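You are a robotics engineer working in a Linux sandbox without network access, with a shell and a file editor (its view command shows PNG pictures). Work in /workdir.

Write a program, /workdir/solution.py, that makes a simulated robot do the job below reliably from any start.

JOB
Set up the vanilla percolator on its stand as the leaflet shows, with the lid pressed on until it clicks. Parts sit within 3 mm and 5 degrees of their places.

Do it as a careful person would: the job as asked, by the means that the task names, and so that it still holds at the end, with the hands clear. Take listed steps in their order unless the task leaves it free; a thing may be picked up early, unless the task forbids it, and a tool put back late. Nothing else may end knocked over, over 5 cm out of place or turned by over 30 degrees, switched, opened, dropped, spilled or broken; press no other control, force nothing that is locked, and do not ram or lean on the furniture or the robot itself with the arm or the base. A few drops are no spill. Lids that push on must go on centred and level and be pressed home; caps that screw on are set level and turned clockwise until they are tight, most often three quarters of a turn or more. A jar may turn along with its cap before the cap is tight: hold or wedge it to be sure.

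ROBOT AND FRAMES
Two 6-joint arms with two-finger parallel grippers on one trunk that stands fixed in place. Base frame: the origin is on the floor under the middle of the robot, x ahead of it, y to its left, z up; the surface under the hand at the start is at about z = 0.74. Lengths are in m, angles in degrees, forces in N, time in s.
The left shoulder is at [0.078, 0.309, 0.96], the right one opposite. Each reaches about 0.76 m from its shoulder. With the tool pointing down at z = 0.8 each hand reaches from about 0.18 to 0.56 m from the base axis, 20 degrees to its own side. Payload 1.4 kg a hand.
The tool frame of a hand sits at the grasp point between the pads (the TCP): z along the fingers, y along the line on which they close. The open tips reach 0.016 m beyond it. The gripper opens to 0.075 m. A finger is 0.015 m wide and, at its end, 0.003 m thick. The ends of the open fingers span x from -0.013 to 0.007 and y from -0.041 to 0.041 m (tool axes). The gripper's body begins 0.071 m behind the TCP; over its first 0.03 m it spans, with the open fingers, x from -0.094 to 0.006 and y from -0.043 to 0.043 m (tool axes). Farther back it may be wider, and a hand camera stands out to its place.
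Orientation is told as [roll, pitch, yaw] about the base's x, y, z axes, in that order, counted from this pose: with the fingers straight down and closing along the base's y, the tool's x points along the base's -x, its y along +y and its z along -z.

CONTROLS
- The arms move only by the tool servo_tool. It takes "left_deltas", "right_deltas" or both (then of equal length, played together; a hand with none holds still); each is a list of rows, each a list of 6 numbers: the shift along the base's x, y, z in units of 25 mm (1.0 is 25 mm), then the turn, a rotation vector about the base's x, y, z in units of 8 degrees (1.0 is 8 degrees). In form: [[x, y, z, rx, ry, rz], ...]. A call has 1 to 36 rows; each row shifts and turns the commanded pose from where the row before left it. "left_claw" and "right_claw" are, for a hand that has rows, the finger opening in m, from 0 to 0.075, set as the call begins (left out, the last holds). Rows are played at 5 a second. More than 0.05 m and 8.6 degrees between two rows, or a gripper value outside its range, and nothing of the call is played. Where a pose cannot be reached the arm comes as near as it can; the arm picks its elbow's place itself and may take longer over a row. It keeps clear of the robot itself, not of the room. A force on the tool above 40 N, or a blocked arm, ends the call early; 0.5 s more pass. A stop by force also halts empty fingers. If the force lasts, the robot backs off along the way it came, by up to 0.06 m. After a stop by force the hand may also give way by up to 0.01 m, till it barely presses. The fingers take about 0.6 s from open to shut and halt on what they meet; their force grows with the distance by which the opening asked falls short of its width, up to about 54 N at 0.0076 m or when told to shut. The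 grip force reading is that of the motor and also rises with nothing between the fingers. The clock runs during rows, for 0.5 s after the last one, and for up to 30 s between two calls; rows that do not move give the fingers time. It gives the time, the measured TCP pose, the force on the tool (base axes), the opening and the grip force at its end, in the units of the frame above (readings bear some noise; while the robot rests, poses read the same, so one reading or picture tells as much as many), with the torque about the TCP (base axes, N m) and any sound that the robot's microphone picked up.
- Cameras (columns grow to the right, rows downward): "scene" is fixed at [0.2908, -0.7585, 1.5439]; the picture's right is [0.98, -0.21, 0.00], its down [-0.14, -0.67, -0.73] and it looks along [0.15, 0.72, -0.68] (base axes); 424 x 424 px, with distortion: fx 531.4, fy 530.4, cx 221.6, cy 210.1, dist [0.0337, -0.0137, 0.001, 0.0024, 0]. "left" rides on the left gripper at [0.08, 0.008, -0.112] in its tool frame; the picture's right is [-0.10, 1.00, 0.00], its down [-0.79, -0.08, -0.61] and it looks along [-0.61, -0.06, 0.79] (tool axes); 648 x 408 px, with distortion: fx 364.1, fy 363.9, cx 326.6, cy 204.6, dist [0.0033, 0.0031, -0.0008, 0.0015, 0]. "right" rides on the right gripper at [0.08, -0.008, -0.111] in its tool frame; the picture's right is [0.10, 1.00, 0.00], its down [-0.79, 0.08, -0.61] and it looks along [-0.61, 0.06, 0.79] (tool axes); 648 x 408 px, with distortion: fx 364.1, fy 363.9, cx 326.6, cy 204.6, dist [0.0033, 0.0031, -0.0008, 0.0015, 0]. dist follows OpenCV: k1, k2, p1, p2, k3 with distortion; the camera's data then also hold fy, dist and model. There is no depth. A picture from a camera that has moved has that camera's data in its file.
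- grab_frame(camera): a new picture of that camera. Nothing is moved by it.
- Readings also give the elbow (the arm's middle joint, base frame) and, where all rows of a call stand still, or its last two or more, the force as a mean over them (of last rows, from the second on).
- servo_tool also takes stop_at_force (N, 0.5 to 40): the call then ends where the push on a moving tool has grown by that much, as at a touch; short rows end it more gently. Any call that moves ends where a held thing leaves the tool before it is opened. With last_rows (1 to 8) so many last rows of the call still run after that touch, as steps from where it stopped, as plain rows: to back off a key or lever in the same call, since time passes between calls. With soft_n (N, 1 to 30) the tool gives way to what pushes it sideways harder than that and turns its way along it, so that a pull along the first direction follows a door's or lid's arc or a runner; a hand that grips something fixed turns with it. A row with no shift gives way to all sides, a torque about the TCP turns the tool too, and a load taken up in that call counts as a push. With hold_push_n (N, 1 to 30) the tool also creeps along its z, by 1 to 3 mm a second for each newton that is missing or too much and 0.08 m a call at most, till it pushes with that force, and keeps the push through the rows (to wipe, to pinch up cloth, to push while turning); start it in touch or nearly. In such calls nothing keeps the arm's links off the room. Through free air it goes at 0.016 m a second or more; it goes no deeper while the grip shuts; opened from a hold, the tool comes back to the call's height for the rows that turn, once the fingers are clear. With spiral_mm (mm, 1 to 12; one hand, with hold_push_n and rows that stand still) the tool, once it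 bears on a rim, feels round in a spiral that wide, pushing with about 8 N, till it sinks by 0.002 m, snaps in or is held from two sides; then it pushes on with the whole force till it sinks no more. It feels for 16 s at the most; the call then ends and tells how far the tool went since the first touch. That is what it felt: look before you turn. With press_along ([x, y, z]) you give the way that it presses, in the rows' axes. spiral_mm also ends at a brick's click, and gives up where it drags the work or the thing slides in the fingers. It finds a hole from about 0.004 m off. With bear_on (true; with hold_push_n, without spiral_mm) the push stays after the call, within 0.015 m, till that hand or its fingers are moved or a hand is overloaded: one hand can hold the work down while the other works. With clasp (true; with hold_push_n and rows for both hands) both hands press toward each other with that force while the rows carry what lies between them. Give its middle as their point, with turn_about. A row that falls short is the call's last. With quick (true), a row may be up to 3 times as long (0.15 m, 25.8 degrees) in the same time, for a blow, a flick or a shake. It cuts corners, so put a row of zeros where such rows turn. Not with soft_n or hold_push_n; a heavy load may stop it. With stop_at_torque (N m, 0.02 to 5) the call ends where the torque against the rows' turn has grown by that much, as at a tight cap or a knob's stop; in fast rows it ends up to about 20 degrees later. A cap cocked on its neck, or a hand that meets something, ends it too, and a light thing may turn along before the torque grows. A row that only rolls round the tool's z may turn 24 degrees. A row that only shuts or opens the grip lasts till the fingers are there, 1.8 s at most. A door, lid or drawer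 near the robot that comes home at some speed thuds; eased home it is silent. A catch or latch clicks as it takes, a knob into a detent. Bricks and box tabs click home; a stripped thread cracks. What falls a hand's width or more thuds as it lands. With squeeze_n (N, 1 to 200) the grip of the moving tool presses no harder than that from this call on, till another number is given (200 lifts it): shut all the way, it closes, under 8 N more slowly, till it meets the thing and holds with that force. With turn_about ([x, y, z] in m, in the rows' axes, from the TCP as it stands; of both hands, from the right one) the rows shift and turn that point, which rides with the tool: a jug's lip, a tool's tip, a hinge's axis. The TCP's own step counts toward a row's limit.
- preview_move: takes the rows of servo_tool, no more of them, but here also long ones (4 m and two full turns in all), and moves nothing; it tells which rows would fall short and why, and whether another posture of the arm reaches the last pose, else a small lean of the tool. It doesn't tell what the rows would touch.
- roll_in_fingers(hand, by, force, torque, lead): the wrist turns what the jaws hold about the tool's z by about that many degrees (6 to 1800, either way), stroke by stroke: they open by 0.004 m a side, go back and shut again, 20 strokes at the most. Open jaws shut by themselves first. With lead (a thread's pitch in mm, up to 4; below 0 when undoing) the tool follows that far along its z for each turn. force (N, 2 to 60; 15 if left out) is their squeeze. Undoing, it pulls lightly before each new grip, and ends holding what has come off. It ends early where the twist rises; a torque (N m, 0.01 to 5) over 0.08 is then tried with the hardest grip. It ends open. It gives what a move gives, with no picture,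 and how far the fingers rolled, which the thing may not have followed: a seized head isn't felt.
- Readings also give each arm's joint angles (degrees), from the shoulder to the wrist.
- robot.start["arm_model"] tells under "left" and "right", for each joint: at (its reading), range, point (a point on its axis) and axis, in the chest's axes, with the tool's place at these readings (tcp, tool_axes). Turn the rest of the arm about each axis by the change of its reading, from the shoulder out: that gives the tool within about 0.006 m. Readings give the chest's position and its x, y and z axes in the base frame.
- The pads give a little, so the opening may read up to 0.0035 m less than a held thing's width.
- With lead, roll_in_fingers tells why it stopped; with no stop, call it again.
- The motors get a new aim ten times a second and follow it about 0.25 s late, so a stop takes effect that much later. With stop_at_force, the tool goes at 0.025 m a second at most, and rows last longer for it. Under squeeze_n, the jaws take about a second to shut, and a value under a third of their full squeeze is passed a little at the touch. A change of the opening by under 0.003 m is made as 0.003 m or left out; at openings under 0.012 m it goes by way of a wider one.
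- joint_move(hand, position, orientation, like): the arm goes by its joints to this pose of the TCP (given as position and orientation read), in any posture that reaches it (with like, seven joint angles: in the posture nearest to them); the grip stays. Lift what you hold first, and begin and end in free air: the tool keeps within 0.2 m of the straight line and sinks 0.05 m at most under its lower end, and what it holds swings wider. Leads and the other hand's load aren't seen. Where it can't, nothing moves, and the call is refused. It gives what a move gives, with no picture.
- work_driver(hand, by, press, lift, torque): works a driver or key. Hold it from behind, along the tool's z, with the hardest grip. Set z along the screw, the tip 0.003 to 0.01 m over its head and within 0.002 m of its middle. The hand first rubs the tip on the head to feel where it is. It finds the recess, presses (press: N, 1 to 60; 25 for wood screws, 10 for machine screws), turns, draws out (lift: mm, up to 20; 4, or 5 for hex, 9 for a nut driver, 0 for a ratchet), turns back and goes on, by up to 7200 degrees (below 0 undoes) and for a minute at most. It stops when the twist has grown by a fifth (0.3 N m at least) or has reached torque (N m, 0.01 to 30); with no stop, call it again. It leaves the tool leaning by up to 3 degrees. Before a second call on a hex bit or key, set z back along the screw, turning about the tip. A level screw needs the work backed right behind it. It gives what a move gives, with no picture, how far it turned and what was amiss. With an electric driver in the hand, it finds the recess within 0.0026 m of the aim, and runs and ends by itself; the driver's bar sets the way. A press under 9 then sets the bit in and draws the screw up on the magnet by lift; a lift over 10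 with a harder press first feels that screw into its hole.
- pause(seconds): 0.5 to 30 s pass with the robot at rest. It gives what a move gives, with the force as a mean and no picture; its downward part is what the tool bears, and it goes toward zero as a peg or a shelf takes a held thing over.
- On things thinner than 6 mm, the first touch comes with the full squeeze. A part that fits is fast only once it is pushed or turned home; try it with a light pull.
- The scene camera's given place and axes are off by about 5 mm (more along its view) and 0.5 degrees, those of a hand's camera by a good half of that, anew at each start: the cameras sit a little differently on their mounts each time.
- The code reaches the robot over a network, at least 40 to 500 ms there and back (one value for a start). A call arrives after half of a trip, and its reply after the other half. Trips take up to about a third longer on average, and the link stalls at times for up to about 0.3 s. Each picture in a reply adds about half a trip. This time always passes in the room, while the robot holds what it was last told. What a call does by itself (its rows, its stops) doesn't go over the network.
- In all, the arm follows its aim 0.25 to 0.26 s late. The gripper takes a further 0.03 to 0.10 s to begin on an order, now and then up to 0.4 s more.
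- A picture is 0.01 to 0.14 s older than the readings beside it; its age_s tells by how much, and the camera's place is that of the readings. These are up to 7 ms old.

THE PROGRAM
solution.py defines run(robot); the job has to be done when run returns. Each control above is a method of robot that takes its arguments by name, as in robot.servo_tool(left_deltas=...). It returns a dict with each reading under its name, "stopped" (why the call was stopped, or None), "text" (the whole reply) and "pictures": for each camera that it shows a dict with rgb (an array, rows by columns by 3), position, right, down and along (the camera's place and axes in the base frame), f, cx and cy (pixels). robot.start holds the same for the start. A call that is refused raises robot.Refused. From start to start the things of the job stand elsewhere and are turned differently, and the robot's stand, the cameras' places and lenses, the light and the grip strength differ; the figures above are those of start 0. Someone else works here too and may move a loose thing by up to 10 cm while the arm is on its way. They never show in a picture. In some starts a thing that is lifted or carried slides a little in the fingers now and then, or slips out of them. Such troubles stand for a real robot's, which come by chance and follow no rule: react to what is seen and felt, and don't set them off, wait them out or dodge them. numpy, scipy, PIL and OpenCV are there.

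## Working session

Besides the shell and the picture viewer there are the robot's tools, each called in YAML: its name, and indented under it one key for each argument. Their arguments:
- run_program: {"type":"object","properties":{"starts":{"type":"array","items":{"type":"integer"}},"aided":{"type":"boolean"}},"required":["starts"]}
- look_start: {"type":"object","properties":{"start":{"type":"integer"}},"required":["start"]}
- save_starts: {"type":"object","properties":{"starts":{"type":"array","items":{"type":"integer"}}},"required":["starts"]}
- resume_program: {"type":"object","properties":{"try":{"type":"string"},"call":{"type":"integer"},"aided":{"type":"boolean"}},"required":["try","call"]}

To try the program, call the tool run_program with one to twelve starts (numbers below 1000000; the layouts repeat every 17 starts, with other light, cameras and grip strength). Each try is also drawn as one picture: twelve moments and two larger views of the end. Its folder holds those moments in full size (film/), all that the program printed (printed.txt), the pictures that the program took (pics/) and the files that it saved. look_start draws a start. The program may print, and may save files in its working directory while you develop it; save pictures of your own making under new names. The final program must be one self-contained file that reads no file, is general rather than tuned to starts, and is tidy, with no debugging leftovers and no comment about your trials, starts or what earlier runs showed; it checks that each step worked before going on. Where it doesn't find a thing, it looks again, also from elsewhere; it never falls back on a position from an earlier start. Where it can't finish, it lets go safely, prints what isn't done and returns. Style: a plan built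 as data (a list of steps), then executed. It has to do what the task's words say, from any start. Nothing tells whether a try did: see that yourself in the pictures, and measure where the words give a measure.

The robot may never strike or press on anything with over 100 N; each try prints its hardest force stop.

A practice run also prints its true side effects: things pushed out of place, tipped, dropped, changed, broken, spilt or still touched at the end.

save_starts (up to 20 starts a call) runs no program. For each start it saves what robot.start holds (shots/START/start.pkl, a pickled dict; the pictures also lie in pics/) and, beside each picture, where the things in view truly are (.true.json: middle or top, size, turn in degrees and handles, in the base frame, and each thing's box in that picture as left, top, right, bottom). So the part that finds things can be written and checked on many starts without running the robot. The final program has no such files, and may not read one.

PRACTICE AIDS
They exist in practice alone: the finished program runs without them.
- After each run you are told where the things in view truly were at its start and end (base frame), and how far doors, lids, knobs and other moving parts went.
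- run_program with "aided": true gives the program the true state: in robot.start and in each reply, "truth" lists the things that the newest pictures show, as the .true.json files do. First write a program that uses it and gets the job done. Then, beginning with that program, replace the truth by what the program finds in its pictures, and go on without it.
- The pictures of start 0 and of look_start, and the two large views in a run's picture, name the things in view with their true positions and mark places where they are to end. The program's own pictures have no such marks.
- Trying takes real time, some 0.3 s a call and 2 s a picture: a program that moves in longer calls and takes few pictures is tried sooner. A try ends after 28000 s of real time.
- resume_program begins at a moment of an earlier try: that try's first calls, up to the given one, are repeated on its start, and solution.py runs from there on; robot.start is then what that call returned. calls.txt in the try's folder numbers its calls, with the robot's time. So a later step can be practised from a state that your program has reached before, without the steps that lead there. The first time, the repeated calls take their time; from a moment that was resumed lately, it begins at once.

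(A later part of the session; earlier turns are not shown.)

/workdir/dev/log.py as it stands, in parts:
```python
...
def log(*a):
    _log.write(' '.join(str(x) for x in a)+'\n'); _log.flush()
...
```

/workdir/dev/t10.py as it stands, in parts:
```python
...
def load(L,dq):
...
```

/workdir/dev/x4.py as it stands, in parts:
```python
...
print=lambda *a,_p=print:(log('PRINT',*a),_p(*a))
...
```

```bash
cd /workdir/dev; for s in 164 168 169; do echo "=== $s"; grep -n "FORCED\|TROUBLE\|RELAY\|identify\|^move\|END GRIP\|STOP\|sight_rest" ../runs/029_start$s/log.txt | sed -e "s/{'.*'beaker'/{'beaker'/" | cut -c1-210 | sed -n 5,45p; done
```

```text
=== 164
28:  #34 sight_rest beaker q0.58 m[96]/[156] [ 18.2 327.3 -1.5] tilt 15.8 moved [0.0 0.2 0.3] 1.1deg ERR [-0.4 -0.1 0.3] truetilt 16
35:FORCED DROP beaker [ 22.1 327.3 91.0] tilt 16.0
38:TROUBLE the beaker was dropped
43:identify 2 missing ['beaker'] hints ['[142. 685. 28.]'] {'plate': '[ 80.2 200.1  7.2] tilt 0.2', 'basket': '[ -96.9 -317.6  0.7] tilt 0.5', 'disc': '[127.5 -10.2 -0.1] tilt 0.4', 'lid': '[ 90.7 -220.6  -0.3]
47:identify 3 missing ['beaker'] hints ['[ 49. 466. 25.]'] {'plate': '[ 80.2 200.1  7.2] tilt 0.2', 'basket': '[ -96.9 -317.6  0.7] tilt 0.5', 'disc': '[127.5 -10.2 -0.1] tilt 0.4', 'lid': '[ 90.7 -220.6  -0.3]
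64:identify 12 missing ['beaker'] hints ['[ 79. 694. 25.]'] {'plate': '[ 80.2 200.1  7.2] tilt 0.2', 'basket': '[ -96.9 -317.6  0.7] tilt 0.5', 'disc': '[127.5 -10.2 -0.1] tilt 0.4', 'lid': '[ 90.7 -220.6  -0.3
68:identify 3 missing ['beaker'] hints ['[-37. -51. 39.]'] {'plate': '[ 80.2 200.1  7.2] tilt 0.2', 'basket': '[ -96.9 -317.6  0.7] tilt 0.5', 'disc': '[127.5 -10.2 -0.1] tilt 0.4', 'lid': '[ 90.7 -220.6  -0.3]
91:identify 18 missing ['beaker'] hints ['[-326. 178.  17.]'] {'plate': '[ 80.2 200.1  7.2] tilt 0.2', 'basket': '[ -96.9 -317.6  0.7] tilt 0.5', 'disc': '[127.5 -10.2 -0.1] tilt 0.4', 'lid': '[ 90.7 -220.6  -0
95:identify 4 missing ['beaker'] hints ['[175. -98. 31.]'] {'plate': '[ 80.2 200.1  7.2] tilt 0.2', 'basket': '[ -96.9 -317.6  0.7] tilt 0.5', 'disc': '[127.5 -10.2 -0.1] tilt 0.4', 'lid': '[ 90.7 -220.6  -0.3]
118:identify 18 missing [] hints [] {'beaker': '[ -7.9 682.9 34.3] tilt 111.2'}
120:move beaker None
121:RELAY beaker left cost 3.5 to [-180.0 280.0  -8.0] tilt 0.0
124:TROUBLE the beaker has been moved
130:identify 2 missing ['beaker'] hints ['[-51. 434. 25.]'] {'plate': '[ 80.2 200.1  7.2] tilt 0.2', 'basket': '[ -96.9 -317.6  0.7] tilt 0.5', 'disc': '[127.5 -10.2 -0.1] tilt 0.4', 'lid': '[ 90.7 -220.6  -0.3
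135:identify 3 missing ['beaker'] hints ['[-334. 584.  31.]'] {'plate': '[ 80.2 200.1  7.2] tilt 0.2', 'basket': '[ -96.9 -317.6  0.7] tilt 0.5', 'disc': '[127.5 -10.2 -0.1] tilt 0.4', 'lid': '[ 90.7 -220.6  -0
151:identify 12 missing ['beaker'] hints ['[ 38. 579. 23.]'] {'plate': '[ 80.2 200.1  7.2] tilt 0.2', 'basket': '[ -96.9 -317.6  0.7] tilt 0.5', 'disc': '[127.5 -10.2 -0.1] tilt 0.4', 'lid': '[ 90.7 -220.6  -0.
156:identify 3 missing [] hints [] {'beaker': '[-46.7 -13.1 22.2] tilt 9.3'}
158:move beaker left a38 cost 0.2
161:TROUBLE the beaker has been moved
168:identify 2 missing ['beaker'] hints ['[-225. -462.  19.]'] {'plate': '[ 80.2 200.1  7.2] tilt 0.2', 'basket': '[ -96.9 -317.6  0.7] tilt 0.5', 'disc': '[127.5 -10.2 -0.1] tilt 0.4', 'lid': '[ 90.7 -220.6  -
173:identify 3 missing ['beaker'] hints ['[ 66. -185.  23.]'] {'plate': '[ 80.2 200.1  7.2] tilt 0.2', 'basket': '[ -96.9 -317.6  0.7] tilt 0.5', 'disc': '[127.5 -10.2 -0.1] tilt 0.4', 'lid': '[ 90.7 -220.6  -0
189:identify 12 missing ['beaker'] hints ['[ 36. 569. 24.]'] {'plate': '[ 80.2 200.1  7.2] tilt 0.2', 'basket': '[ -96.9 -317.6  0.7] tilt 0.5', 'disc': '[127.5 -10.2 -0.1] tilt 0.4', 'lid': '[ 90.7 -220.6  -0.
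194:identify 3 missing ['beaker'] hints ['[-51. -17. 52.]'] {'plate': '[ 80.2 200.1  7.2] tilt 0.2', 'basket': '[ -96.9 -317.6  0.7] tilt 0.5', 'disc': '[127.5 -10.2 -0.1] tilt 0.4', 'lid': '[ 90.7 -220.6  -0.3
217:identify 18 missing ['beaker'] hints ['[ 85. 696. 26.]'] {'plate': '[ 80.2 200.1  7.2] tilt 0.2', 'basket': '[ -96.9 -317.6  0.7] tilt 0.5', 'disc': '[127.5 -10.2 -0.1] tilt 0.4', 'lid': '[ 90.7 -220.6  -0.
222:identify 3 missing ['beaker'] hints ['[-97. 16. 38.]'] {'plate': '[ 80.2 200.1  7.2] tilt 0.2', 'basket': '[ -96.9 -317.6  0.7] tilt 0.5', 'disc': '[127.5 -10.2 -0.1] tilt 0.4', 'lid': '[ 90.7 -220.6  -0.3]
245:identify 18 missing ['beaker'] hints ['[ 31. 447. 25.]'] {'plate': '[ 80.2 200.1  7.2] tilt 0.2', 'basket': '[ -96.9 -317.6  0.7] tilt 0.5', 'disc': '[127.5 -10.2 -0.1] tilt 0.4', 'lid': '[ 90.7 -220.6  -0.
250:identify 4 missing ['beaker'] hints ['[-84. 64. 30.]'] {'plate': '[ 80.2 200.1  7.2] tilt 0.2', 'basket': '[ -96.9 -317.6  0.7] tilt 0.5', 'disc': '[127.5 -10.2 -0.1] tilt 0.4', 'lid': '[ 90.7 -220.6  -0.3]
273:identify 18 missing ['beaker'] hints ['[-27. 653. 29.]'] {'plate': '[ 80.2 200.1  7.2] tilt 0.2', 'basket': '[ -96.9 -317.6  0.7] tilt 0.5', 'disc': '[127.5 -10.2 -0.1] tilt 0.4', 'lid': '[ 90.7 -220.6  -0.
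276:identify 4 missing ['beaker'] hints ['[ 22. 371. 21.]'] {'plate': '[ 80.2 200.1  7.2] tilt 0.2', 'basket': '[ -96.9 -317.6  0.7] tilt 0.5', 'disc': '[127.5 -10.2 -0.1] tilt 0.4', 'lid': '[ 90.7 -220.6  -0.3
=== 168
27:  #33 sight_rest beaker q0.45 m[75]/[156] [-72.3 157.9  0.7] tilt 0.3 moved [ 0.4 -0.6 0.0] 0.2deg ERR [-0.3 -0.0 0.5] truetilt 0
34:FORCED DROP beaker [-74.6 157.6 86.0] tilt 2.1
37:TROUBLE the beaker was dropped
43:identify 2 missing ['beaker'] hints ['[139. 694. 27.]'] {'plate': '[ 80.0 200.0  7.2] tilt 0.4', 'basket': '[  4.9 -198.3  0.4] tilt 0.2', 'disc': '[146.4 -65.1  0.0] tilt 0.6', 'lid': '[ -69.8 -332.5  -2.4]
48:identify 3 missing ['beaker'] hints ['[37. 35. 52.]'] {'plate': '[ 80.0 200.0  7.2] tilt 0.4', 'basket': '[  4.9 -198.3  0.4] tilt 0.2', 'disc': '[146.4 -65.1  0.0] tilt 0.6', 'lid': '[ -69.8 -332.5  -2.4] t
65:identify 12 missing ['beaker'] hints ['[ 88. 690. 26.]'] {'plate': '[ 80.0 200.0  7.2] tilt 0.4', 'basket': '[  4.9 -198.3  0.4] tilt 0.2', 'disc': '[146.4 -65.1  0.0] tilt 0.6', 'lid': '[ -69.8 -332.5  -2.4
70:identify 3 missing ['beaker'] hints ['[-17. 493. 26.]'] {'plate': '[ 80.0 200.0  7.2] tilt 0.4', 'basket': '[  4.9 -198.3  0.4] tilt 0.2', 'disc': '[146.4 -65.1  0.0] tilt 0.6', 'lid': '[ -69.8 -332.5  -2.4]
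93:identify 18 missing ['beaker'] hints ['[ 88. 692. 27.]'] {'plate': '[ 80.0 200.0  7.2] tilt 0.4', 'basket': '[  4.9 -198.3  0.4] tilt 0.2', 'disc': '[146.4 -65.1  0.0] tilt 0.6', 'lid': '[ -69.8 -332.5  -2.4
98:identify 3 missing ['beaker'] hints ['[-97. 14. 38.]'] {'plate': '[ 80.0 200.0  7.2] tilt 0.4', 'basket': '[  4.9 -198.3  0.4] tilt 0.2', 'disc': '[146.4 -65.1  0.0] tilt 0.6', 'lid': '[ -69.8 -332.5  -2.4] 
121:identify 18 missing ['beaker'] hints ['[-116. -11.  31.]'] {'plate': '[ 80.0 200.0  7.2] tilt 0.4', 'basket': '[  4.9 -198.3  0.4] tilt 0.2', 'disc': '[146.4 -65.1  0.0] tilt 0.6', 'lid': '[ -69.8 -332.5  -
127:identify 4 missing [] hints [] {'beaker': '[100.8 674.8  0.9] tilt 15.8'}
129:move beaker left a45 cost 0.7
133:TROUBLE the beaker has been moved
138:identify 2 missing ['beaker'] hints ['[-40. 686. 26.]'] {'plate': '[ 80.0 200.0  7.2] tilt 0.4', 'basket': '[  4.9 -198.3  0.4] tilt 0.2', 'disc': '[146.4 -65.1  0.0] tilt 0.6', 'lid': '[ -69.8 -332.5  -2.4
142:identify 3 missing ['beaker'] hints ['[176. 337. 27.]'] {'plate': '[ 80.0 200.0  7.2] tilt 0.4', 'basket': '[  4.9 -198.3  0.4] tilt 0.2', 'disc': '[146.4 -65.1  0.0] tilt 0.6', 'lid': '[ -69.8 -332.5  -2.4
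159:identify 12 missing ['beaker'] hints ['[104. 692. 26.]'] {'plate': '[ 80.0 200.0  7.2] tilt 0.4', 'basket': '[  4.9 -198.3  0.4] tilt 0.2', 'disc': '[146.4 -65.1  0.0] tilt 0.6', 'lid': '[ -69.8 -332.5  -2.
164:identify 3 missing ['beaker'] hints ['[ -20. -105.  22.]'] {'plate': '[ 80.0 200.0  7.2] tilt 0.4', 'basket': '[  4.9 -198.3  0.4] tilt 0.2', 'disc': '[146.4 -65.1  0.0] tilt 0.6', 'lid': '[ -69.8 -332.5  -
187:identify 18 missing ['beaker'] hints ['[ 86. 693. 24.]'] {'plate': '[ 80.0 200.0  7.2] tilt 0.4', 'basket': '[  4.9 -198.3  0.4] tilt 0.2', 'disc': '[146.4 -65.1  0.0] tilt 0.6', 'lid': '[ -69.8 -332.5  -2.
192:identify 3 missing ['beaker'] hints ['[-97. 12. 38.]'] {'plate': '[ 80.0 200.0  7.2] tilt 0.4', 'basket': '[  4.9 -198.3  0.4] tilt 0.2', 'disc': '[146.4 -65.1  0.0] tilt 0.6', 'lid': '[ -69.8 -332.5  -2.4]
215:identify 18 missing ['beaker'] hints ['[-117. -10.  33.]'] {'plate': '[ 80.0 200.0  7.2] tilt 0.4', 'basket': '[  4.9 -198.3  0.4] tilt 0.2', 'disc': '[146.4 -65.1  0.0] tilt 0.6', 'lid': '[ -69.8 -332.5  -
220:identify 4 missing [] hints [] {'beaker': '[100.2 675.1  2.9] tilt 15.1'}
222:move beaker left a52 cost 0.7
226:TROUBLE the beaker has been moved
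231:identify 2 missing ['beaker'] hints ['[175. 349. 28.]'] {'plate': '[ 80.0 200.0  7.2] tilt 0.4', 'basket': '[  4.9 -198.3  0.4] tilt 0.2', 'disc': '[146.4 -65.1  0.0] tilt 0.6', 'lid': '[ -69.8 -332.5  -2.4
235:identify 3 missing ['beaker'] hints ['[165. 685. 25.]'] {'plate': '[ 80.0 200.0  7.2] tilt 0.4', 'basket': '[  4.9 -198.3  0.4] tilt 0.2', 'disc': '[146.4 -65.1  0.0] tilt 0.6', 'lid': '[ -69.8 -332.5  -2.4
252:identify 12 missing ['beaker'] hints ['[108. 698. 24.]'] {'plate': '[ 80.0 200.0  7.2] tilt 0.4', 'basket': '[  4.9 -198.3  0.4] tilt 0.2', 'disc': '[146.4 -65.1  0.0] tilt 0.6', 'lid': '[ -69.8 -332.5  -2.
257:identify 3 missing ['beaker'] hints ['[-35. -50. 37.]'] {'plate': '[ 80.0 200.0  7.2] tilt 0.4', 'basket': '[  4.9 -198.3  0.4] tilt 0.2', 'disc': '[146.4 -65.1  0.0] tilt 0.6', 'lid': '[ -69.8 -332.5  -2.4
280:identify 18 missing ['beaker'] hints ['[ 87. 695. 27.]'] {'plate': '[ 80.0 200.0  7.2] tilt 0.4', 'basket': '[  4.9 -198.3  0.4] tilt 0.2', 'disc': '[146.4 -65.1  0.0] tilt 0.6', 'lid': '[ -69.8 -332.5  -2.
285:identify 3 missing ['beaker'] hints ['[-97. -3. 30.]'] {'plate': '[ 80.0 200.0  7.2] tilt 0.4', 'basket': '[  4.9 -198.3  0.4] tilt 0.2', 'disc': '[146.4 -65.1  0.0] tilt 0.6', 'lid': '[ -69.8 -332.5  -2.4]
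308:identify 18 missing ['beaker'] hints ['[-116. -12.  31.]'] {'plate': '[ 80.0 200.0  7.2] tilt 0.4', 'basket': '[  4.9 -198.3  0.4] tilt 0.2', 'disc': '[146.4 -65.1  0.0] tilt 0.6', 'lid': '[ -69.8 -332.5  -
313:identify 4 missing [] hints [] {'beaker': '[ 99.7 675.4  6.0] tilt 15.4'}
315:move beaker left a52 cost 0.7
319:TROUBLE the beaker has been moved
324:identify 2 missing ['beaker'] hints [] {'plate': '[ 80.0 200.0  7.2] tilt 0.4', 'basket': '[  4.9 -198.3  0.4] tilt 0.2', 'disc': '[146.4 -65.1  0.0] tilt 0.6', 'lid': '[ -69.8 -332.5  -2.4] tilt 10.8', 'si
341:identify 12 missing ['beaker'] hints ['[106. 698. 26.]'] {'plate': '[ 80.0 200.0  7.2] tilt 0.4', 'basket': '[  4.9 -198.3  0.4] tilt 0.2', 'disc': '[146.4 -65.1  0.0] tilt 0.6', 'lid': '[ -69.8 -332.5  -2.
346:identify 3 missing ['beaker'] hints ['[-40. 501. 25.]'] {'plate': '[ 80.0 200.0  7.2] tilt 0.4', 'basket': '[  4.9 -198.3  0.4] tilt 0.2', 'disc': '[146.4 -65.1  0.0] tilt 0.6', 'lid': '[ -69.8 -332.5  -2.4
369:identify 18 missing ['beaker'] hints ['[ 79. 698. 25.]'] {'plate': '[ 80.0 200.0  7.2] tilt 0.4', 'basket': '[  4.9 -198.3  0.4] tilt 0.2', 'disc': '[146.4 -65.1  0.0] tilt 0.6', 'lid': '[ -69.8 -332.5  -2.
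374:identify 3 missing ['beaker'] hints ['[-102.  26.  32.]'] {'plate': '[ 80.0 200.0  7.2] tilt 0.4', 'basket': '[  4.9 -198.3  0.4] tilt 0.2', 'disc': '[146.4 -65.1  0.0] tilt 0.6', 'lid': '[ -69.8 -332.5  -2
397:identify 18 missing ['beaker'] hints ['[-115. -19.  31.]'] {'plate': '[ 80.0 200.0  7.2] tilt 0.4', 'basket': '[  4.9 -198.3  0.4] tilt 0.2', 'disc': '[146.4 -65.1  0.0] tilt 0.6', 'lid': '[ -69.8 -332.5  -
402:identify 4 missing [] hints [] {'beaker': '[ 99.2 676.1  6.2] tilt 15.1'}
404:move beaker left a52 cost 0.7
=== 169
27:  #33 sight_rest beaker q0.56 m[93]/[156] [-78.4 162.2 -0.2] tilt 1.2 moved [ 0.4 -0.2 -0.2] 0.2deg ERR [ 0.4 -0.3 -0.4] truetilt 0
33:FORCED DROP beaker [-73.1 159.8 83.7] tilt 1.0
36:TROUBLE the beaker was dropped
42:identify 2 missing ['beaker'] hints ['[-152. 641.  16.]'] {'plate': '[ 80.1 200.2  7.1] tilt 0.4', 'basket': '[ -64.9 -307.5  0.7] tilt 0.6', 'disc': '[95.5 62.0 -0.2] tilt 0.4', 'lid': '[ 116.8 -172.4  -0.2
47:identify 3 missing ['beaker'] hints ['[ 45. 433. 24.]'] {'plate': '[ 80.1 200.2  7.1] tilt 0.4', 'basket': '[ -64.9 -307.5  0.7] tilt 0.6', 'disc': '[95.5 62.0 -0.2] tilt 0.4', 'lid': '[ 116.8 -172.4  -0.2] 
64:identify 12 missing ['beaker'] hints ['[103. 695. 26.]'] {'plate': '[ 80.1 200.2  7.1] tilt 0.4', 'basket': '[ -64.9 -307.5  0.7] tilt 0.6', 'disc': '[95.5 62.0 -0.2] tilt 0.4', 'lid': '[ 116.8 -172.4  -0.2]
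69:identify 3 missing ['beaker'] hints ['[-35. -49. 38.]'] {'plate': '[ 80.1 200.2  7.1] tilt 0.4', 'basket': '[ -64.9 -307.5  0.7] tilt 0.6', 'disc': '[95.5 62.0 -0.2] tilt 0.4', 'lid': '[ 116.8 -172.4  -0.2] 
92:identify 18 missing ['beaker'] hints ['[ 86. 699. 24.]'] {'plate': '[ 80.1 200.2  7.1] tilt 0.4', 'basket': '[ -64.9 -307.5  0.7] tilt 0.6', 'disc': '[95.5 62.0 -0.2] tilt 0.4', 'lid': '[ 116.8 -172.4  -0.2]
97:identify 3 missing ['beaker'] hints ['[-97. 13. 38.]'] {'plate': '[ 80.1 200.2  7.1] tilt 0.4', 'basket': '[ -64.9 -307.5  0.7] tilt 0.6', 'disc': '[95.5 62.0 -0.2] tilt 0.4', 'lid': '[ 116.8 -172.4  -0.2] t
120:identify 18 missing ['beaker'] hints ['[-116. -19.  31.]'] {'plate': '[ 80.1 200.2  7.1] tilt 0.4', 'basket': '[ -64.9 -307.5  0.7] tilt 0.6', 'disc': '[95.5 62.0 -0.2] tilt 0.4', 'lid': '[ 116.8 -172.4  -0
126:identify 4 missing [] hints [] {'beaker': '[ 91.7 674.7  4.8] tilt 18.3'}
128:move beaker left a45 cost 0.5
132:TROUBLE the beaker has been moved
137:identify 2 missing ['beaker'] hints ['[-52. 686. 25.]'] {'plate': '[ 80.1 200.2  7.1] tilt 0.4', 'basket': '[ -64.9 -307.5  0.7] tilt 0.6', 'disc': '[95.5 62.0 -0.2] tilt 0.4', 'lid': '[ 116.8 -172.4  -0.2]
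141:identify 3 missing ['beaker'] hints ['[171. 339. 25.]'] {'plate': '[ 80.1 200.2  7.1] tilt 0.4', 'basket': '[ -64.9 -307.5  0.7] tilt 0.6', 'disc': '[95.5 62.0 -0.2] tilt 0.4', 'lid': '[ 116.8 -172.4  -0.2]
158:identify 12 missing ['beaker'] hints ['[ 40. 569. 25.]'] {'plate': '[ 80.1 200.2  7.1] tilt 0.4', 'basket': '[ -64.9 -307.5  0.7] tilt 0.6', 'disc': '[95.5 62.0 -0.2] tilt 0.4', 'lid': '[ 116.8 -172.4  -0.2
163:identify 3 missing ['beaker'] hints ['[ 113. -173.  27.]'] {'plate': '[ 80.1 200.2  7.1] tilt 0.4', 'basket': '[ -64.9 -307.5  0.7] tilt 0.6', 'disc': '[95.5 62.0 -0.2] tilt 0.4', 'lid': '[ 116.8 -172.4  -0
186:identify 18 missing ['beaker'] hints ['[-325. 186.  18.]'] {'plate': '[ 80.1 200.2  7.1] tilt 0.4', 'basket': '[ -64.9 -307.5  0.7] tilt 0.6', 'disc': '[95.5 62.0 -0.2] tilt 0.4', 'lid': '[ 116.8 -172.4  -0
187:TROUBLE the left hand was stopped
193:identify 2 missing ['beaker'] hints ['[170. 371. 27.]'] {'plate': '[ 80.1 200.2  7.1] tilt 0.4', 'basket': '[ -64.9 -307.5  0.7] tilt 0.6', 'disc': '[95.5 62.0 -0.2] tilt 0.4', 'lid': '[ 116.8 -172.4  -0.2]
197:identify 3 missing ['beaker'] hints ['[ 35. 643. 16.]'] {'plate': '[ 80.1 200.2  7.1] tilt 0.4', 'basket': '[ -64.9 -307.5  0.7] tilt 0.6', 'disc': '[95.5 62.0 -0.2] tilt 0.4', 'lid': '[ 116.8 -172.4  -0.2]
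214:identify 12 missing ['beaker'] hints ['[ 34. 563. 26.]'] {'plate': '[ 80.1 200.2  7.1] tilt 0.4', 'basket': '[ -64.9 -307.5  0.7] tilt 0.6', 'disc': '[95.5 62.0 -0.2] tilt 0.4', 'lid': '[ 116.8 -172.4  -0.2
219:identify 3 missing ['beaker'] hints ['[28. 33. 41.]'] {'plate': '[ 80.1 200.2  7.1] tilt 0.4', 'basket': '[ -64.9 -307.5  0.7] tilt 0.6', 'disc': '[95.5 62.0 -0.2] tilt 0.4', 'lid': '[ 116.8 -172.4  -0.2] t
242:identify 18 missing ['beaker'] hints ['[ 94. 690. 28.]'] {'plate': '[ 80.1 200.2  7.1] tilt 0.4', 'basket': '[ -64.9 -307.5  0.7] tilt 0.6', 'disc': '[95.5 62.0 -0.2] tilt 0.4', 'lid': '[ 116.8 -172.4  -0.2
247:identify 3 missing ['beaker'] hints ['[-97. 10. 32.]'] {'plate': '[ 80.1 200.2  7.1] tilt 0.4', 'basket': '[ -64.9 -307.5  0.7] tilt 0.6', 'disc': '[95.5 62.0 -0.2] tilt 0.4', 'lid': '[ 116.8 -172.4  -0.2] 
269:identify 18 missing [] hints [] {'beaker': '[ 98.1 670.8  6.5] tilt 15.3'}
271:move beaker left a52 cost 0.6
274:TROUBLE the beaker has been moved
279:identify 2 missing ['beaker'] hints ['[170. 357. 22.]'] {'plate': '[ 80.1 200.2  7.1] tilt 0.4', 'basket': '[ -64.9 -307.5  0.7] tilt 0.6', 'disc': '[95.5 62.0 -0.2] tilt 0.4', 'lid': '[ 116.8 -172.4  -0.2]
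283:identify 3 missing ['beaker'] hints ['[ 36. 698. 11.]'] {'plate': '[ 80.1 200.2  7.1] tilt 0.4', 'basket': '[ -64.9 -307.5  0.7] tilt 0.6', 'disc': '[95.5 62.0 -0.2] tilt 0.4', 'lid': '[ 116.8 -172.4  -0.2]
300:identify 12 missing ['beaker'] hints ['[ 86. 691. 27.]'] {'plate': '[ 80.1 200.2  7.1] tilt 0.4', 'basket': '[ -64.9 -307.5  0.7] tilt 0.6', 'disc': '[95.5 62.0 -0.2] tilt 0.4', 'lid': '[ 116.8 -172.4  -0.2
305:identify 3 missing ['beaker'] hints ['[-36. -50. 40.]'] {'plate': '[ 80.1 200.2  7.1] tilt 0.4', 'basket': '[ -64.9 -307.5  0.7] tilt 0.6', 'disc': '[95.5 62.0 -0.2] tilt 0.4', 'lid': '[ 116.8 -172.4  -0.2]
328:identify 18 missing ['beaker'] hints ['[105. 691. 29.]'] {'plate': '[ 80.1 200.2  7.1] tilt 0.4', 'basket': '[ -64.9 -307.5  0.7] tilt 0.6', 'disc': '[95.5 62.0 -0.2] tilt 0.4', 'lid': '[ 116.8 -172.4  -0.2
333:identify 3 missing ['beaker'] hints ['[-102.  14.  33.]'] {'plate': '[ 80.1 200.2  7.1] tilt 0.4', 'basket': '[ -64.9 -307.5  0.7] tilt 0.6', 'disc': '[95.5 62.0 -0.2] tilt 0.4', 'lid': '[ 116.8 -172.4  -0.
356:identify 18 missing ['beaker'] hints ['[-107. -158.  27.]'] {'plate': '[ 80.1 200.2  7.1] tilt 0.4', 'basket': '[ -64.9 -307.5  0.7] tilt 0.6', 'disc': '[95.5 62.0 -0.2] tilt 0.4', 'lid': '[ 116.8 -172.4  -
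361:identify 4 missing [] hints [] {'beaker': '[-127.8 -32.2  16.6] tilt 58.6'}
363:FORCED END GRIP beaker
364:RELAY beaker None
365:END GRIP result False
366:move beaker right a60 cost -1.3
369:  #493 sight_rest beaker q0.49 m[81]/[156] [-127.4 -30.6  17.0] tilt 58.2 moved [0.4 1.6 0.5] 1.6deg ERR [412.2 76.8 709.6] truetilt 91
```

```bash
cd /workdir/dev; cat > t47.py <<'EOF'
"""true track of a part: t47.py RUN part"""
import pickle,sys
f=open(f'../runs/{sys.argv[1]}/rec.pkl','rb'); n=-1; last=None; t_=0
try:
  while True:
    name,k,r=pickle.load(f); n+=1; t_=r.get('time',t_) or t_
    for t in r.get('truth') or []:
        if sys.argv[2] in t['name'] and (last is None or max(abs(a-b) for a,b in zip(t['centre'],last))>float((sys.argv+[.004])[3])): last=t['centre']; print('#%d t%.0f'%(n,t_),t['centre'],t['tilt'],end=' | ')
except EOFError: print()
EOF
for s in 164 168 169 172; do echo == $s; python3 t47.py 029_start$s beaker | cut -c1-2500; done; python3 t47.py 029_start172 disc
```

```text
== 164
#0 t0 [0.528, 0.245, 0.773] 16 | #38 t89 [0.525, 0.245, 0.801] 16 | #40 t92 [0.534, 0.244, 0.865] 16 | #41 t94 [0.577, 0.25, 0.768] 79 | #42 t97 [0.789, 0.32, 0.764] 90 | #43 t100 [0.799, 0.324, 0.764] 90 | 
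== 168
#0 t0 [0.438, 0.068, 0.776] 0 | #37 t80 [0.435, 0.068, 0.808] 1 | #39 t83 [0.437, 0.066, 0.861] 1 | #40 t84 [0.325, 0.011, 0.764] 90 | #41 t87 [-0.147, -0.317, 0.025] 89 | #42 t90 [-0.317, -0.318, 0.024] 90 | 
== 169
#0 t0 [0.431, 0.073, 0.776] 0 | #36 t90 [0.43, 0.074, 0.807] 1 | #38 t93 [0.438, 0.069, 0.859] 1 | #39 t95 [0.362, 0.071, 0.765] 94 | #40 t98 [-0.006, -0.198, 0.07] 91 | 
== 172
#0 t0 [0.399, 0.129, 0.776] 0 | #38 t97 [0.397, 0.128, 0.803] 1 | #40 t100 [0.37, 0.093, 0.869] 1 | #41 t102 [0.271, 0.084, 0.764] 90 | #93 t234 [0.27, 0.083, 0.794] 90 | #95 t245 [0.27, 0.027, 0.87] 102 | #96 t253 [0.29, 0.091, 0.789] 91 | #97 t254 [0.29, 0.09, 0.785] 91 | #101 t262 [0.29, 0.09, 0.777] 90 | #102 t264 [0.29, 0.088, 0.772] 90 | #103 t265 [0.291, 0.089, 0.764] 90 | 
#0 t0 [0.661, 0.121, 0.754] 0 | 
```

```bash
cd /workdir/dev; cat > t48.py <<'EOF'
"""natural slips: height before, where the part ended"""
import pickle,sys,glob,os,re,numpy as np
N={'beaker':'receiving beaker','plate':'bridge plate','body':'percolator body','sieve':'stemmed sieve','basket':'vanilla basket','disc':'spreader disc','lid':'percolator lid'}
tries=0
for run in sorted(glob.glob('../runs/0[12][0-9]_*')):
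    if int(os.path.basename(run)[:3])<16 or not os.path.exists(run+'/log.txt'): continue
    L=open(run+'/log.txt').read().splitlines(); tries+=1
    for i,l in enumerate(L):
        m=re.match(r'TROUBLE the (\w+) slipped',l)
        if not m: continue
        name=m[1]; calls=[x for x in L[:i+2] if x.startswith('#')]
        held=[x for x in calls if ' '+name+' [' in x][-1]; n=int(calls[-1].split()[0][1:])
        k=0
        while k<len(calls)-1 and ' '+name+' [' in calls[-2-k]: k+=1
        tr=[]
        if os.path.exists(run+'/rec.pkl'):
            f=open(run+'/rec.pkl','rb'); j=-1
            try:
                while j<n+8:
                    _,_,r=pickle.load(f); j+=1
                    tr+=[(j,t['centre'],t['tilt']) for t in r.get('truth') or [] if t['name']==N[name]]
            except EOFError: pass
        a=[t for t in tr if t[0]<=n-1]; b=tr[-1] if tr else None
        print(os.path.basename(run),name,'calls held',k,' '.join(calls[-1].split()[:5]),'| before',a and a[-1][1],'after',b and b[1:], 'rolled %.0f'%(1e3*np.hypot(*np.subtract(b[1],a[-1][1])[:2])) if a else '', 'DONE' if any('PRINT DONE' in x for x in L) else 'FAIL')
print(tries)
EOF
python3 t48.py
```

```text
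016_start54 body calls held 1 #110 t236 l travel n58 | before [0.497, 0.27, 0.773] after ([0.445, 0.177, 0.793], 1) rolled 107 DONE
016_start54 basket calls held 1 #202 t403 r travel n34 | before [0.538, -0.385, 0.809] after ([0.537, -0.388, 0.78], 0) rolled 3 DONE
016_start65 beaker calls held 1 #45 t98 r travel n28 | before [0.507, 0.057, 0.813] after ([0.484, 0.042, 0.776], 0) rolled 27 FAIL
020_start81 sieve calls held 1 #136 t289 r travel n24 | before [0.405, 0.044, 0.818] after ([0.286, 0.239, 0.754], 102) rolled 228 DONETraceback (most recent call last):
  File "/workdir/dev/t48.py", line 12, in <module>
    held=[x for x in calls if ' '+name+' [' in x][-1]; n=int(calls[-1].split()[0][1:])
         ~~~~~~~~~~~~~~~~~~~~~~~~~~~~~~~~~~~~~~~~^^^^
IndexError: list index out of range
```

```bash
cd /workdir/dev; sed -n '/FORCED DROP/,$p' ../runs/029_start172/log.txt | sed -e "s/{'.*'beaker'/{'beaker'/" | cut -c1-200 | head -120
```

```text
FORCED DROP beaker [-141.2  82.1  93.8] tilt 0.2
#41 t102 r travel n3 [-110.5  65.5 154.8] lag [ 0.1 -0.5 0.7] F [-5.6, -5.4, -0.9] w51.6 
#42 t105 r travel n3 [-110.6  65.8 153.0] lag [ 0.0 -0.2 -1.1] F [0.0, -0.2, 0.5] w0.0 
TROUBLE the beaker was dropped
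PRINT Trying to stand the beaker in the ring: the beaker was dropped.
#43 t110 r travel n24 [-207.7 -343.5 209.5] lag [ 3.4 0.0 -2.6] F [2.1, 1.2, -0.7] w0.0 
#44 t114 l travel n14 [-191.9 109.4 157.6] lag [1.2 1.8 0.6] F [0.1, 1.1, -0.8] w75.1 
#46 t120 l travel n21 [-179.5  17.8 148.7] lag [0.5 1.1 1.1] F [-0.7, 1.5, -1.3] w75.1 
  #47 recall beaker q0.19 m[37 24]/[156 156] [-142.1  81.3  93.8] tilt 0.8 moved [-0.9 -0.8 -0.0] 0.9deg ERR [ 97.3  7.3 105.6] truetilt 90
  #47 recall beaker q0.24 m[30 40]/[139 138] [-0.4 0.2 16.0] tilt 1.2 moved [-0.4 0.2 -0.3] 1.2deg ERR [238.0 -73.8 27.8] truetilt 90
identify 2 missing ['beaker'] hints ['[ 39. 413. 23.]'] {'plate': '[ 80.2 200.3  7.1] tilt 0.4', 'basket': '[-137.6 -293.9  11.5] tilt 89.5', 'disc': '[151.4 111.2  0.2] tilt 0.8', 'lid': '[ -38.0 -27
#48 t127 l travel n24 [-16.6 402.8 159.6] lag [ 0.9 -0.9 -0.3] F [1.8, -0.8, 0.6] w75.1 
#50 t131 l travel n16 [-11.8 489.7 140.9] lag [ 1.1 -0.6 2.2] F [-0.4, -0.6, 0.0] w75.1 
  #51 recall beaker q0.50 m[83]/[156] [-146.2  67.4  91.4] tilt 31.8 moved [ -5.0 -14.6 -2.4] 31.7deg ERR [92.8 8.1 99.0] truetilt 90
  #51 recall beaker q0.22 m[33]/[139] [-0.3 0.1 15.7] tilt 2.5 moved [-0.3 0.1 -0.6] 2.5deg ERR [237.5 -73.9 27.4] truetilt 90
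identify 3 missing ['beaker'] hints ['[-277. -223.  19.]'] {'plate': '[ 80.2 200.3  7.1] tilt 0.4', 'basket': '[-137.6 -293.9  11.5] tilt 89.5', 'disc': '[151.4 111.2  0.2] tilt 0.8', 'lid': '[ -38.0 
#52 t136 l travel n16 [-205.7 316.7 211.7] lag [ 1.9 0.5 -0.4] F [1.2, -0.1, 1.4] w75.1 
#53 t141 r travel n18 [-109.3 -65.7 195.9] lag [ 0.1 -0.6 -0.0] F [-0.8, -0.5, -0.6] w74.8 
#55 t144 r travel n8 [-165.8 -115.9 164.9] lag [0.8 1.0 0.4] F [0.0, 0.0, -0.6] w74.8 
#57 t148 r travel n12 [-165.2 -309.0 161.7] lag [ 0.6 1.6 -2.8] F [0.0, 1.0, -0.7] w74.8 
#59 t151 r travel n8 [-105.6 -235.9 167.9] lag [-0.0 0.0 -1.2] F [1.7, 0.1, 0.7] w74.8 
#61 t154 r travel n9 [ -33.8 -315.7 158.2] lag [-0.7 2.3 -0.5] F [-1.4, 0.6, -0.2] w74.8 
#63 t158 r travel n14 [  2.4 -101.2 147.9] lag [ 1.7 -0.8 1.3] F [-1.3, -0.4, -0.2] w74.8 
#65 t163 r travel n19 [-209.0 -343.7 209.8] lag [ 2.1 -0.2 -2.2] F [1.2, 0.6, -0.8] w74.8 
#66 t167 l travel n16 [-115.9  67.8 200.7] lag [0.7 2.0 1.2] F [-1.4, 1.8, -1.1] w75.1 
#68 t170 l travel n8 [-171.5 117.6 171.5] lag [-0.9 -1.3 1.3] F [-3.1, 2.4, -0.3] w75.1 
#70 t174 l travel n13 [-169.3 308.4 169.2] lag [ 0.5 -0.8 -1.1] F [4.0, -0.2, -0.2] w75.1 
#72 t177 l travel n8 [-112.3 233.7 171.4] lag [-0.6 0.2 -2.1] F [1.8, -0.1, 0.6] w75.1 
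#74 t180 l travel n9 [-40.6 313.0 162.4] lag [-1.4 -1.0 0.1] F [-1.9, -0.4, 0.0] w75.1 
#76 t184 l travel n14 [ -4.3 102.6 151.6] lag [2.0 2.0 1.9] F [-1.3, 1.8, -0.4] w75.1 
  #77 recall beaker q0.27 m[45 45 22]/[154 156  85] [-131.5  81.7  92.0] tilt 22.0 moved [ 9.7 -0.3 -1.8] 21.8deg ERR [ 97.3  5.6 101.8] truetilt 90
  #77 recall beaker q0.27 m[37 38 45]/[144 143 143] [ 0.8 0.0 15.7] tilt 0.5 moved [ 0.8 0.0 -0.6] 0.5deg ERR [239.5 -74.1 27.5] truetilt 90
identify 12 missing [] hints [] {'beaker': '[-267.0  71.8  15.6] tilt 89.6'}
===== stand the beaker in the ring
move beaker left a60 cost -1.0
-- take
#78 t192 l travel n17 [-278.6  63.7 126.6] lag [ 1.3 0.8 -0.9] F [2.3, -0.8, 0.5] w75.1 
  #79 sight_rest beaker q0.58 m[96]/[156] [-268.0  72.8  15.7] tilt 90.4 moved [-1.0 1.0 0.1] 1.5deg ERR [-1.2 0.1 -0.5] truetilt 90
TROUBLE the beaker's mouth is at its other end
PRINT Trying to stand the beaker in the ring: the beaker's mouth is at its other end.
===== stand the beaker in the ring
move beaker None
RELAY beaker right cost 1.8 to [-247.8  80.0  16.3] tilt 90.0
-- take
#80 t210 l travel n17 [-207.6 314.8 210.2] lag [-0.2 -1.6 -1.9] F [0.7, 0.1, -1.0] w75.1 
#81 t216 r travel n25 [-274.4  83.5 123.5] lag [-0.5 -0.1 -0.1] F [-0.8, -2.5, -0.5] w74.8 
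  #82 sight_rest beaker q0.56 m[92]/[156] [-211.3  76.0  17.0] tilt 89.9 moved [-0.3 -0.0 0.2] 0.4deg ERR [ 0.0 -0.0 1.1] truetilt 90
#83 t219 r travel n8 [-235.5  76.4  61.5] lag [-0.9 2.3 0.9] F [-2.1, -2.1, 0.1] w70.7 
  #84 sight_rest beaker q0.64 m[106]/[156] [-211.1  74.4  18.7] tilt 89.4 moved [ 0.2 -1.6 1.6] 1.0deg ERR [ 0.2 -1.2 2.9] truetilt 90
#85 t222 r take n7 [-240.4  75.6  33.1] lag [2.7 2.1 1.6] F [-0.2, -0.4, 0.3] w70.7 
#86 t223 r settle n3 [-244.1  71.1  26.3] lag [ 1.0 -0.6 -3.7] F [3.2, 2.5, -0.8] w70.7 
#87 t225 r settle n3 [-243.4  72.5  30.3] lag [ 0.9 -1.2 -5.0] F [1.1, 0.3, -0.7] w70.7 
  #88 sight_rest beaker q0.58 m[97]/[156] [-211.7  75.6  18.6] tilt 89.6 moved [0.1 0.2 0.6] 0.3deg ERR [-0.4 -0.2 2.8] truetilt 90
#89 t226 r take n3 [-246.4  72.4  20.6] lag [ 1.4 -1.1 -1.9] F [1.1, 0.6, 0.4] w70.7 
#90 t228 r settle n3 [-245.9  74.0  20.5] lag [ 1.9 -0.3 -0.1] F [-0.7, -1.4, 1.0] w70.7 
#91 t229 r settle n3 [-247.3  74.2  19.5] lag [1.0 0.4 0.7] F [-1.2, -1.5, 0.2] w70.7 
#92 t232 r grip n4 [-247.3  73.8  17.9] lag [ 1.0 0.0 -0.9] F [0.9, 0.2, 0.0] w45.9 
#93 t234 r take n10 beaker [-213.2  74.3  48.8] tilt 88.9 lag [ 0.4 -1.6 -7.4] F [0.3, -1.3, -0.4] w45.9 
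  #94 sight_load beaker q0.55 m[84]/[142] [-213.1  74.5  48.4] tilt 89.1 moved [ 0.1 0.2 -0.4] 0.3deg ERR [-0.8 -0.3 2.8] truetilt 90
-- set_down
#97 t254 r travel n74 beaker [-247.6  81.2  39.1] tilt 90.6 lag [0.3 1.0 0.4] F [0.0, -0.5, 0.4] w45.9 
#98 t260 l travel n21 [-272.5 282.3 174.7] lag [0.9 0.5 0.1] F [-1.2, -1.0, -0.6] w75.1 
  #100 sight_load beaker q0.56 m[84 61]/[142 109] [-248.3  81.7  38.6] tilt 90.7 moved [-0.7 0.5 -0.3] 0.1deg ERR [-0.5 1.6 1.3] truetilt 91
#101 t262 r hover n3 beaker [-247.9  82.0  30.3] tilt 90.4 lag [-0.0 1.9 0.7] F [-0.2, 0.0, 0.2] w45.9 
#102 t264 r settle n3 beaker [-247.5  79.7  25.3] tilt 90.2 lag [0.2 1.2 0.4] F [-0.5, -1.5, 0.1] w45.9 
#103 t265 r sink n4 beaker [-247.0  80.7  17.0] tilt 90.1 lag [0.8 2.3 2.3] F [0.1, 0.4, 0.2] w45.9 
#104 t267 r grip n4 [-211.1  79.5  16.0] lag [0.4 2.0 1.3] F [-0.6, -1.3, 0.8] w59.9 
#105 t270 r run n10 [-213.4  76.3  57.6] lag [-0.4 -1.6 -6.5] F [-0.6, -2.8, -1.2] w59.9 
  #107 sight_rest beaker q0.58 m[100  74]/[156 132] [-247.5  81.8  17.8] tilt 89.9 moved [-0.5 1.1 1.4] 0.5deg ERR [-0.7 2.6 1.8] truetilt 90
move beaker left a60 cost -0.1
-- take
#109 t283 r travel n46 [-209.2 -342.5 210.2] lag [ 1.3 0.9 -1.8] F [0.9, 0.6, 0.6] w59.9 
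#110 t287 l travel n17 [-259.2  96.9 129.9] lag [0.3 1.6 0.6] F [-0.7, 1.3, -1.4] w75.1 
  #111 sight_rest beaker q0.57 m[94]/[156] [-248.4  80.6  17.6] tilt 90.1 moved [-0.9 -1.3 -0.1] 0.9deg ERR [-1.6 0.9 1.6] truetilt 90
#112 t291 l travel n12 [-180.0  86.2  56.4] lag [-0.5 0.2 0.4] F [-2.6, -0.5, 0.6] w71.0 
  #113 sight_rest beaker q0.62 m[103]/[156] [-243.7  79.8  10.6] tilt 88.0 moved [ 4.7 -0.8 -7.1] 2.3deg ERR [ 3.1 0.5 -4.5] truetilt 90
TROUBLE the beaker has shifted
#114 t293 l take n2 [-179.3  86.0  56.8] lag [ 0.7 -0.2 0.4] F [3.8, -2.1, -1.2] w71.0 
PRINT Trying to stand the beaker in the ring: the beaker has shifted.
===== stand the beaker in the ring
move beaker left a60 cost 0.3
-- take
#115 t298 l travel n14 [-257.0  74.4 122.2] lag [ 0.7 -0.7 -1.0] F [0.6, 0.3, -0.3] w75.1 
  #116 sight_rest beaker q0.58 m[96]/[156] [-247.9  80.1  17.5] tilt 90.9 moved [-4.2 0.3 6.9] 3.1deg ERR [-1.1 0.4 1.0] truetilt 90
TROUBLE the beaker has shifted
PRINT Trying to stand the beaker in the ring: the beaker has shifted.
===== stand the beaker in the ring
move beaker left a68 cost -0.8
-- take
#117 t301 l travel n4 [-260.4  74.7 127.5] lag [ 1.6 -0.6 -1.2] F [-1.4, 1.2, -0.6] w75.1 
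TROUBLE the disc has been moved
PRINT Trying to stand the beaker in the ring: the disc has been moved.
#119 t306 l travel n19 [ 60.1 130.5 138.5] lag [0.0 0.5 2.7] F [-2.2, 0.8, -0.9] w75.1 
#121 t310 l travel n11 [ 82.0 193.3 120.7] lag [ 0.5 -0.7 -1.2] F [1.3, -0.9, 0.3] w75.1 
  #122 recall disc q0.85 m[92 94]/[102 107] [151.6 111.7 -0.1] tilt 0.5 moved [ 0.2 0.4 -0.3] 0.4deg ERR [ 0.6 0.7 -0.1] truetilt 0
identify 2 missing [] hints [] {'beaker': '[-247.9  80.1  17.5] tilt 90.9', 'disc': '[151.6 111.7 -0.1] tilt 0.5'}
===== stand the beaker in the ring
move beaker left a68 cost -0.8
-- take
#123 t316 l travel n21 [-259.5  75.7 128.8] lag [2.4 0.5 0.1] F [1.7, -1.3, -0.2] w75.1 
TROUBLE the disc has been moved
PRINT Trying to stand the beaker in the ring: the disc has been moved.
#125 t321 l travel n19 [ 60.1 128.6 138.6] lag [-0.2 -1.9 2.7] F [-2.3, 0.2, -0.6] w75.1 
#127 t325 l travel n11 [ 82.1 193.4 120.5] lag [ 0.5 -1.0 -1.4] F [1.6, -0.3, 1.1] w75.1 
  #128 recall disc q0.85 m[91 94]/[102 107] [151.6 111.7 -0.2] tilt 0.6 moved [ 0.0 -0.0 -0.1] 0.1deg ERR [ 0.6 0.7 -0.2] truetilt 0
identify 2 missing [] hints [] {'beaker': '[-247.9  80.1  17.5] tilt 90.9', 'disc': '[151.6 111.7 -0.2] tilt 0.6'}
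===== stand the beaker in the ring
move beaker left a68 cost -0.8
-- take
#129 t331 l travel n21 [-259.7  76.6 128.4] lag [ 2.3 1.4 -0.2] F [1.3, -0.7, 1.0] w75.1 
TROUBLE the disc has been moved
PRINT Trying to stand the beaker in the ring: the disc has been moved.
#131 t336 l travel n16 [-208.1 315.0 209.8] lag [-0.4 -1.6 -2.3] F [3.6, 0.4, 0.5] w75.1 
PRINT LEFT ['stand the beaker in the ring'] 365 54
```

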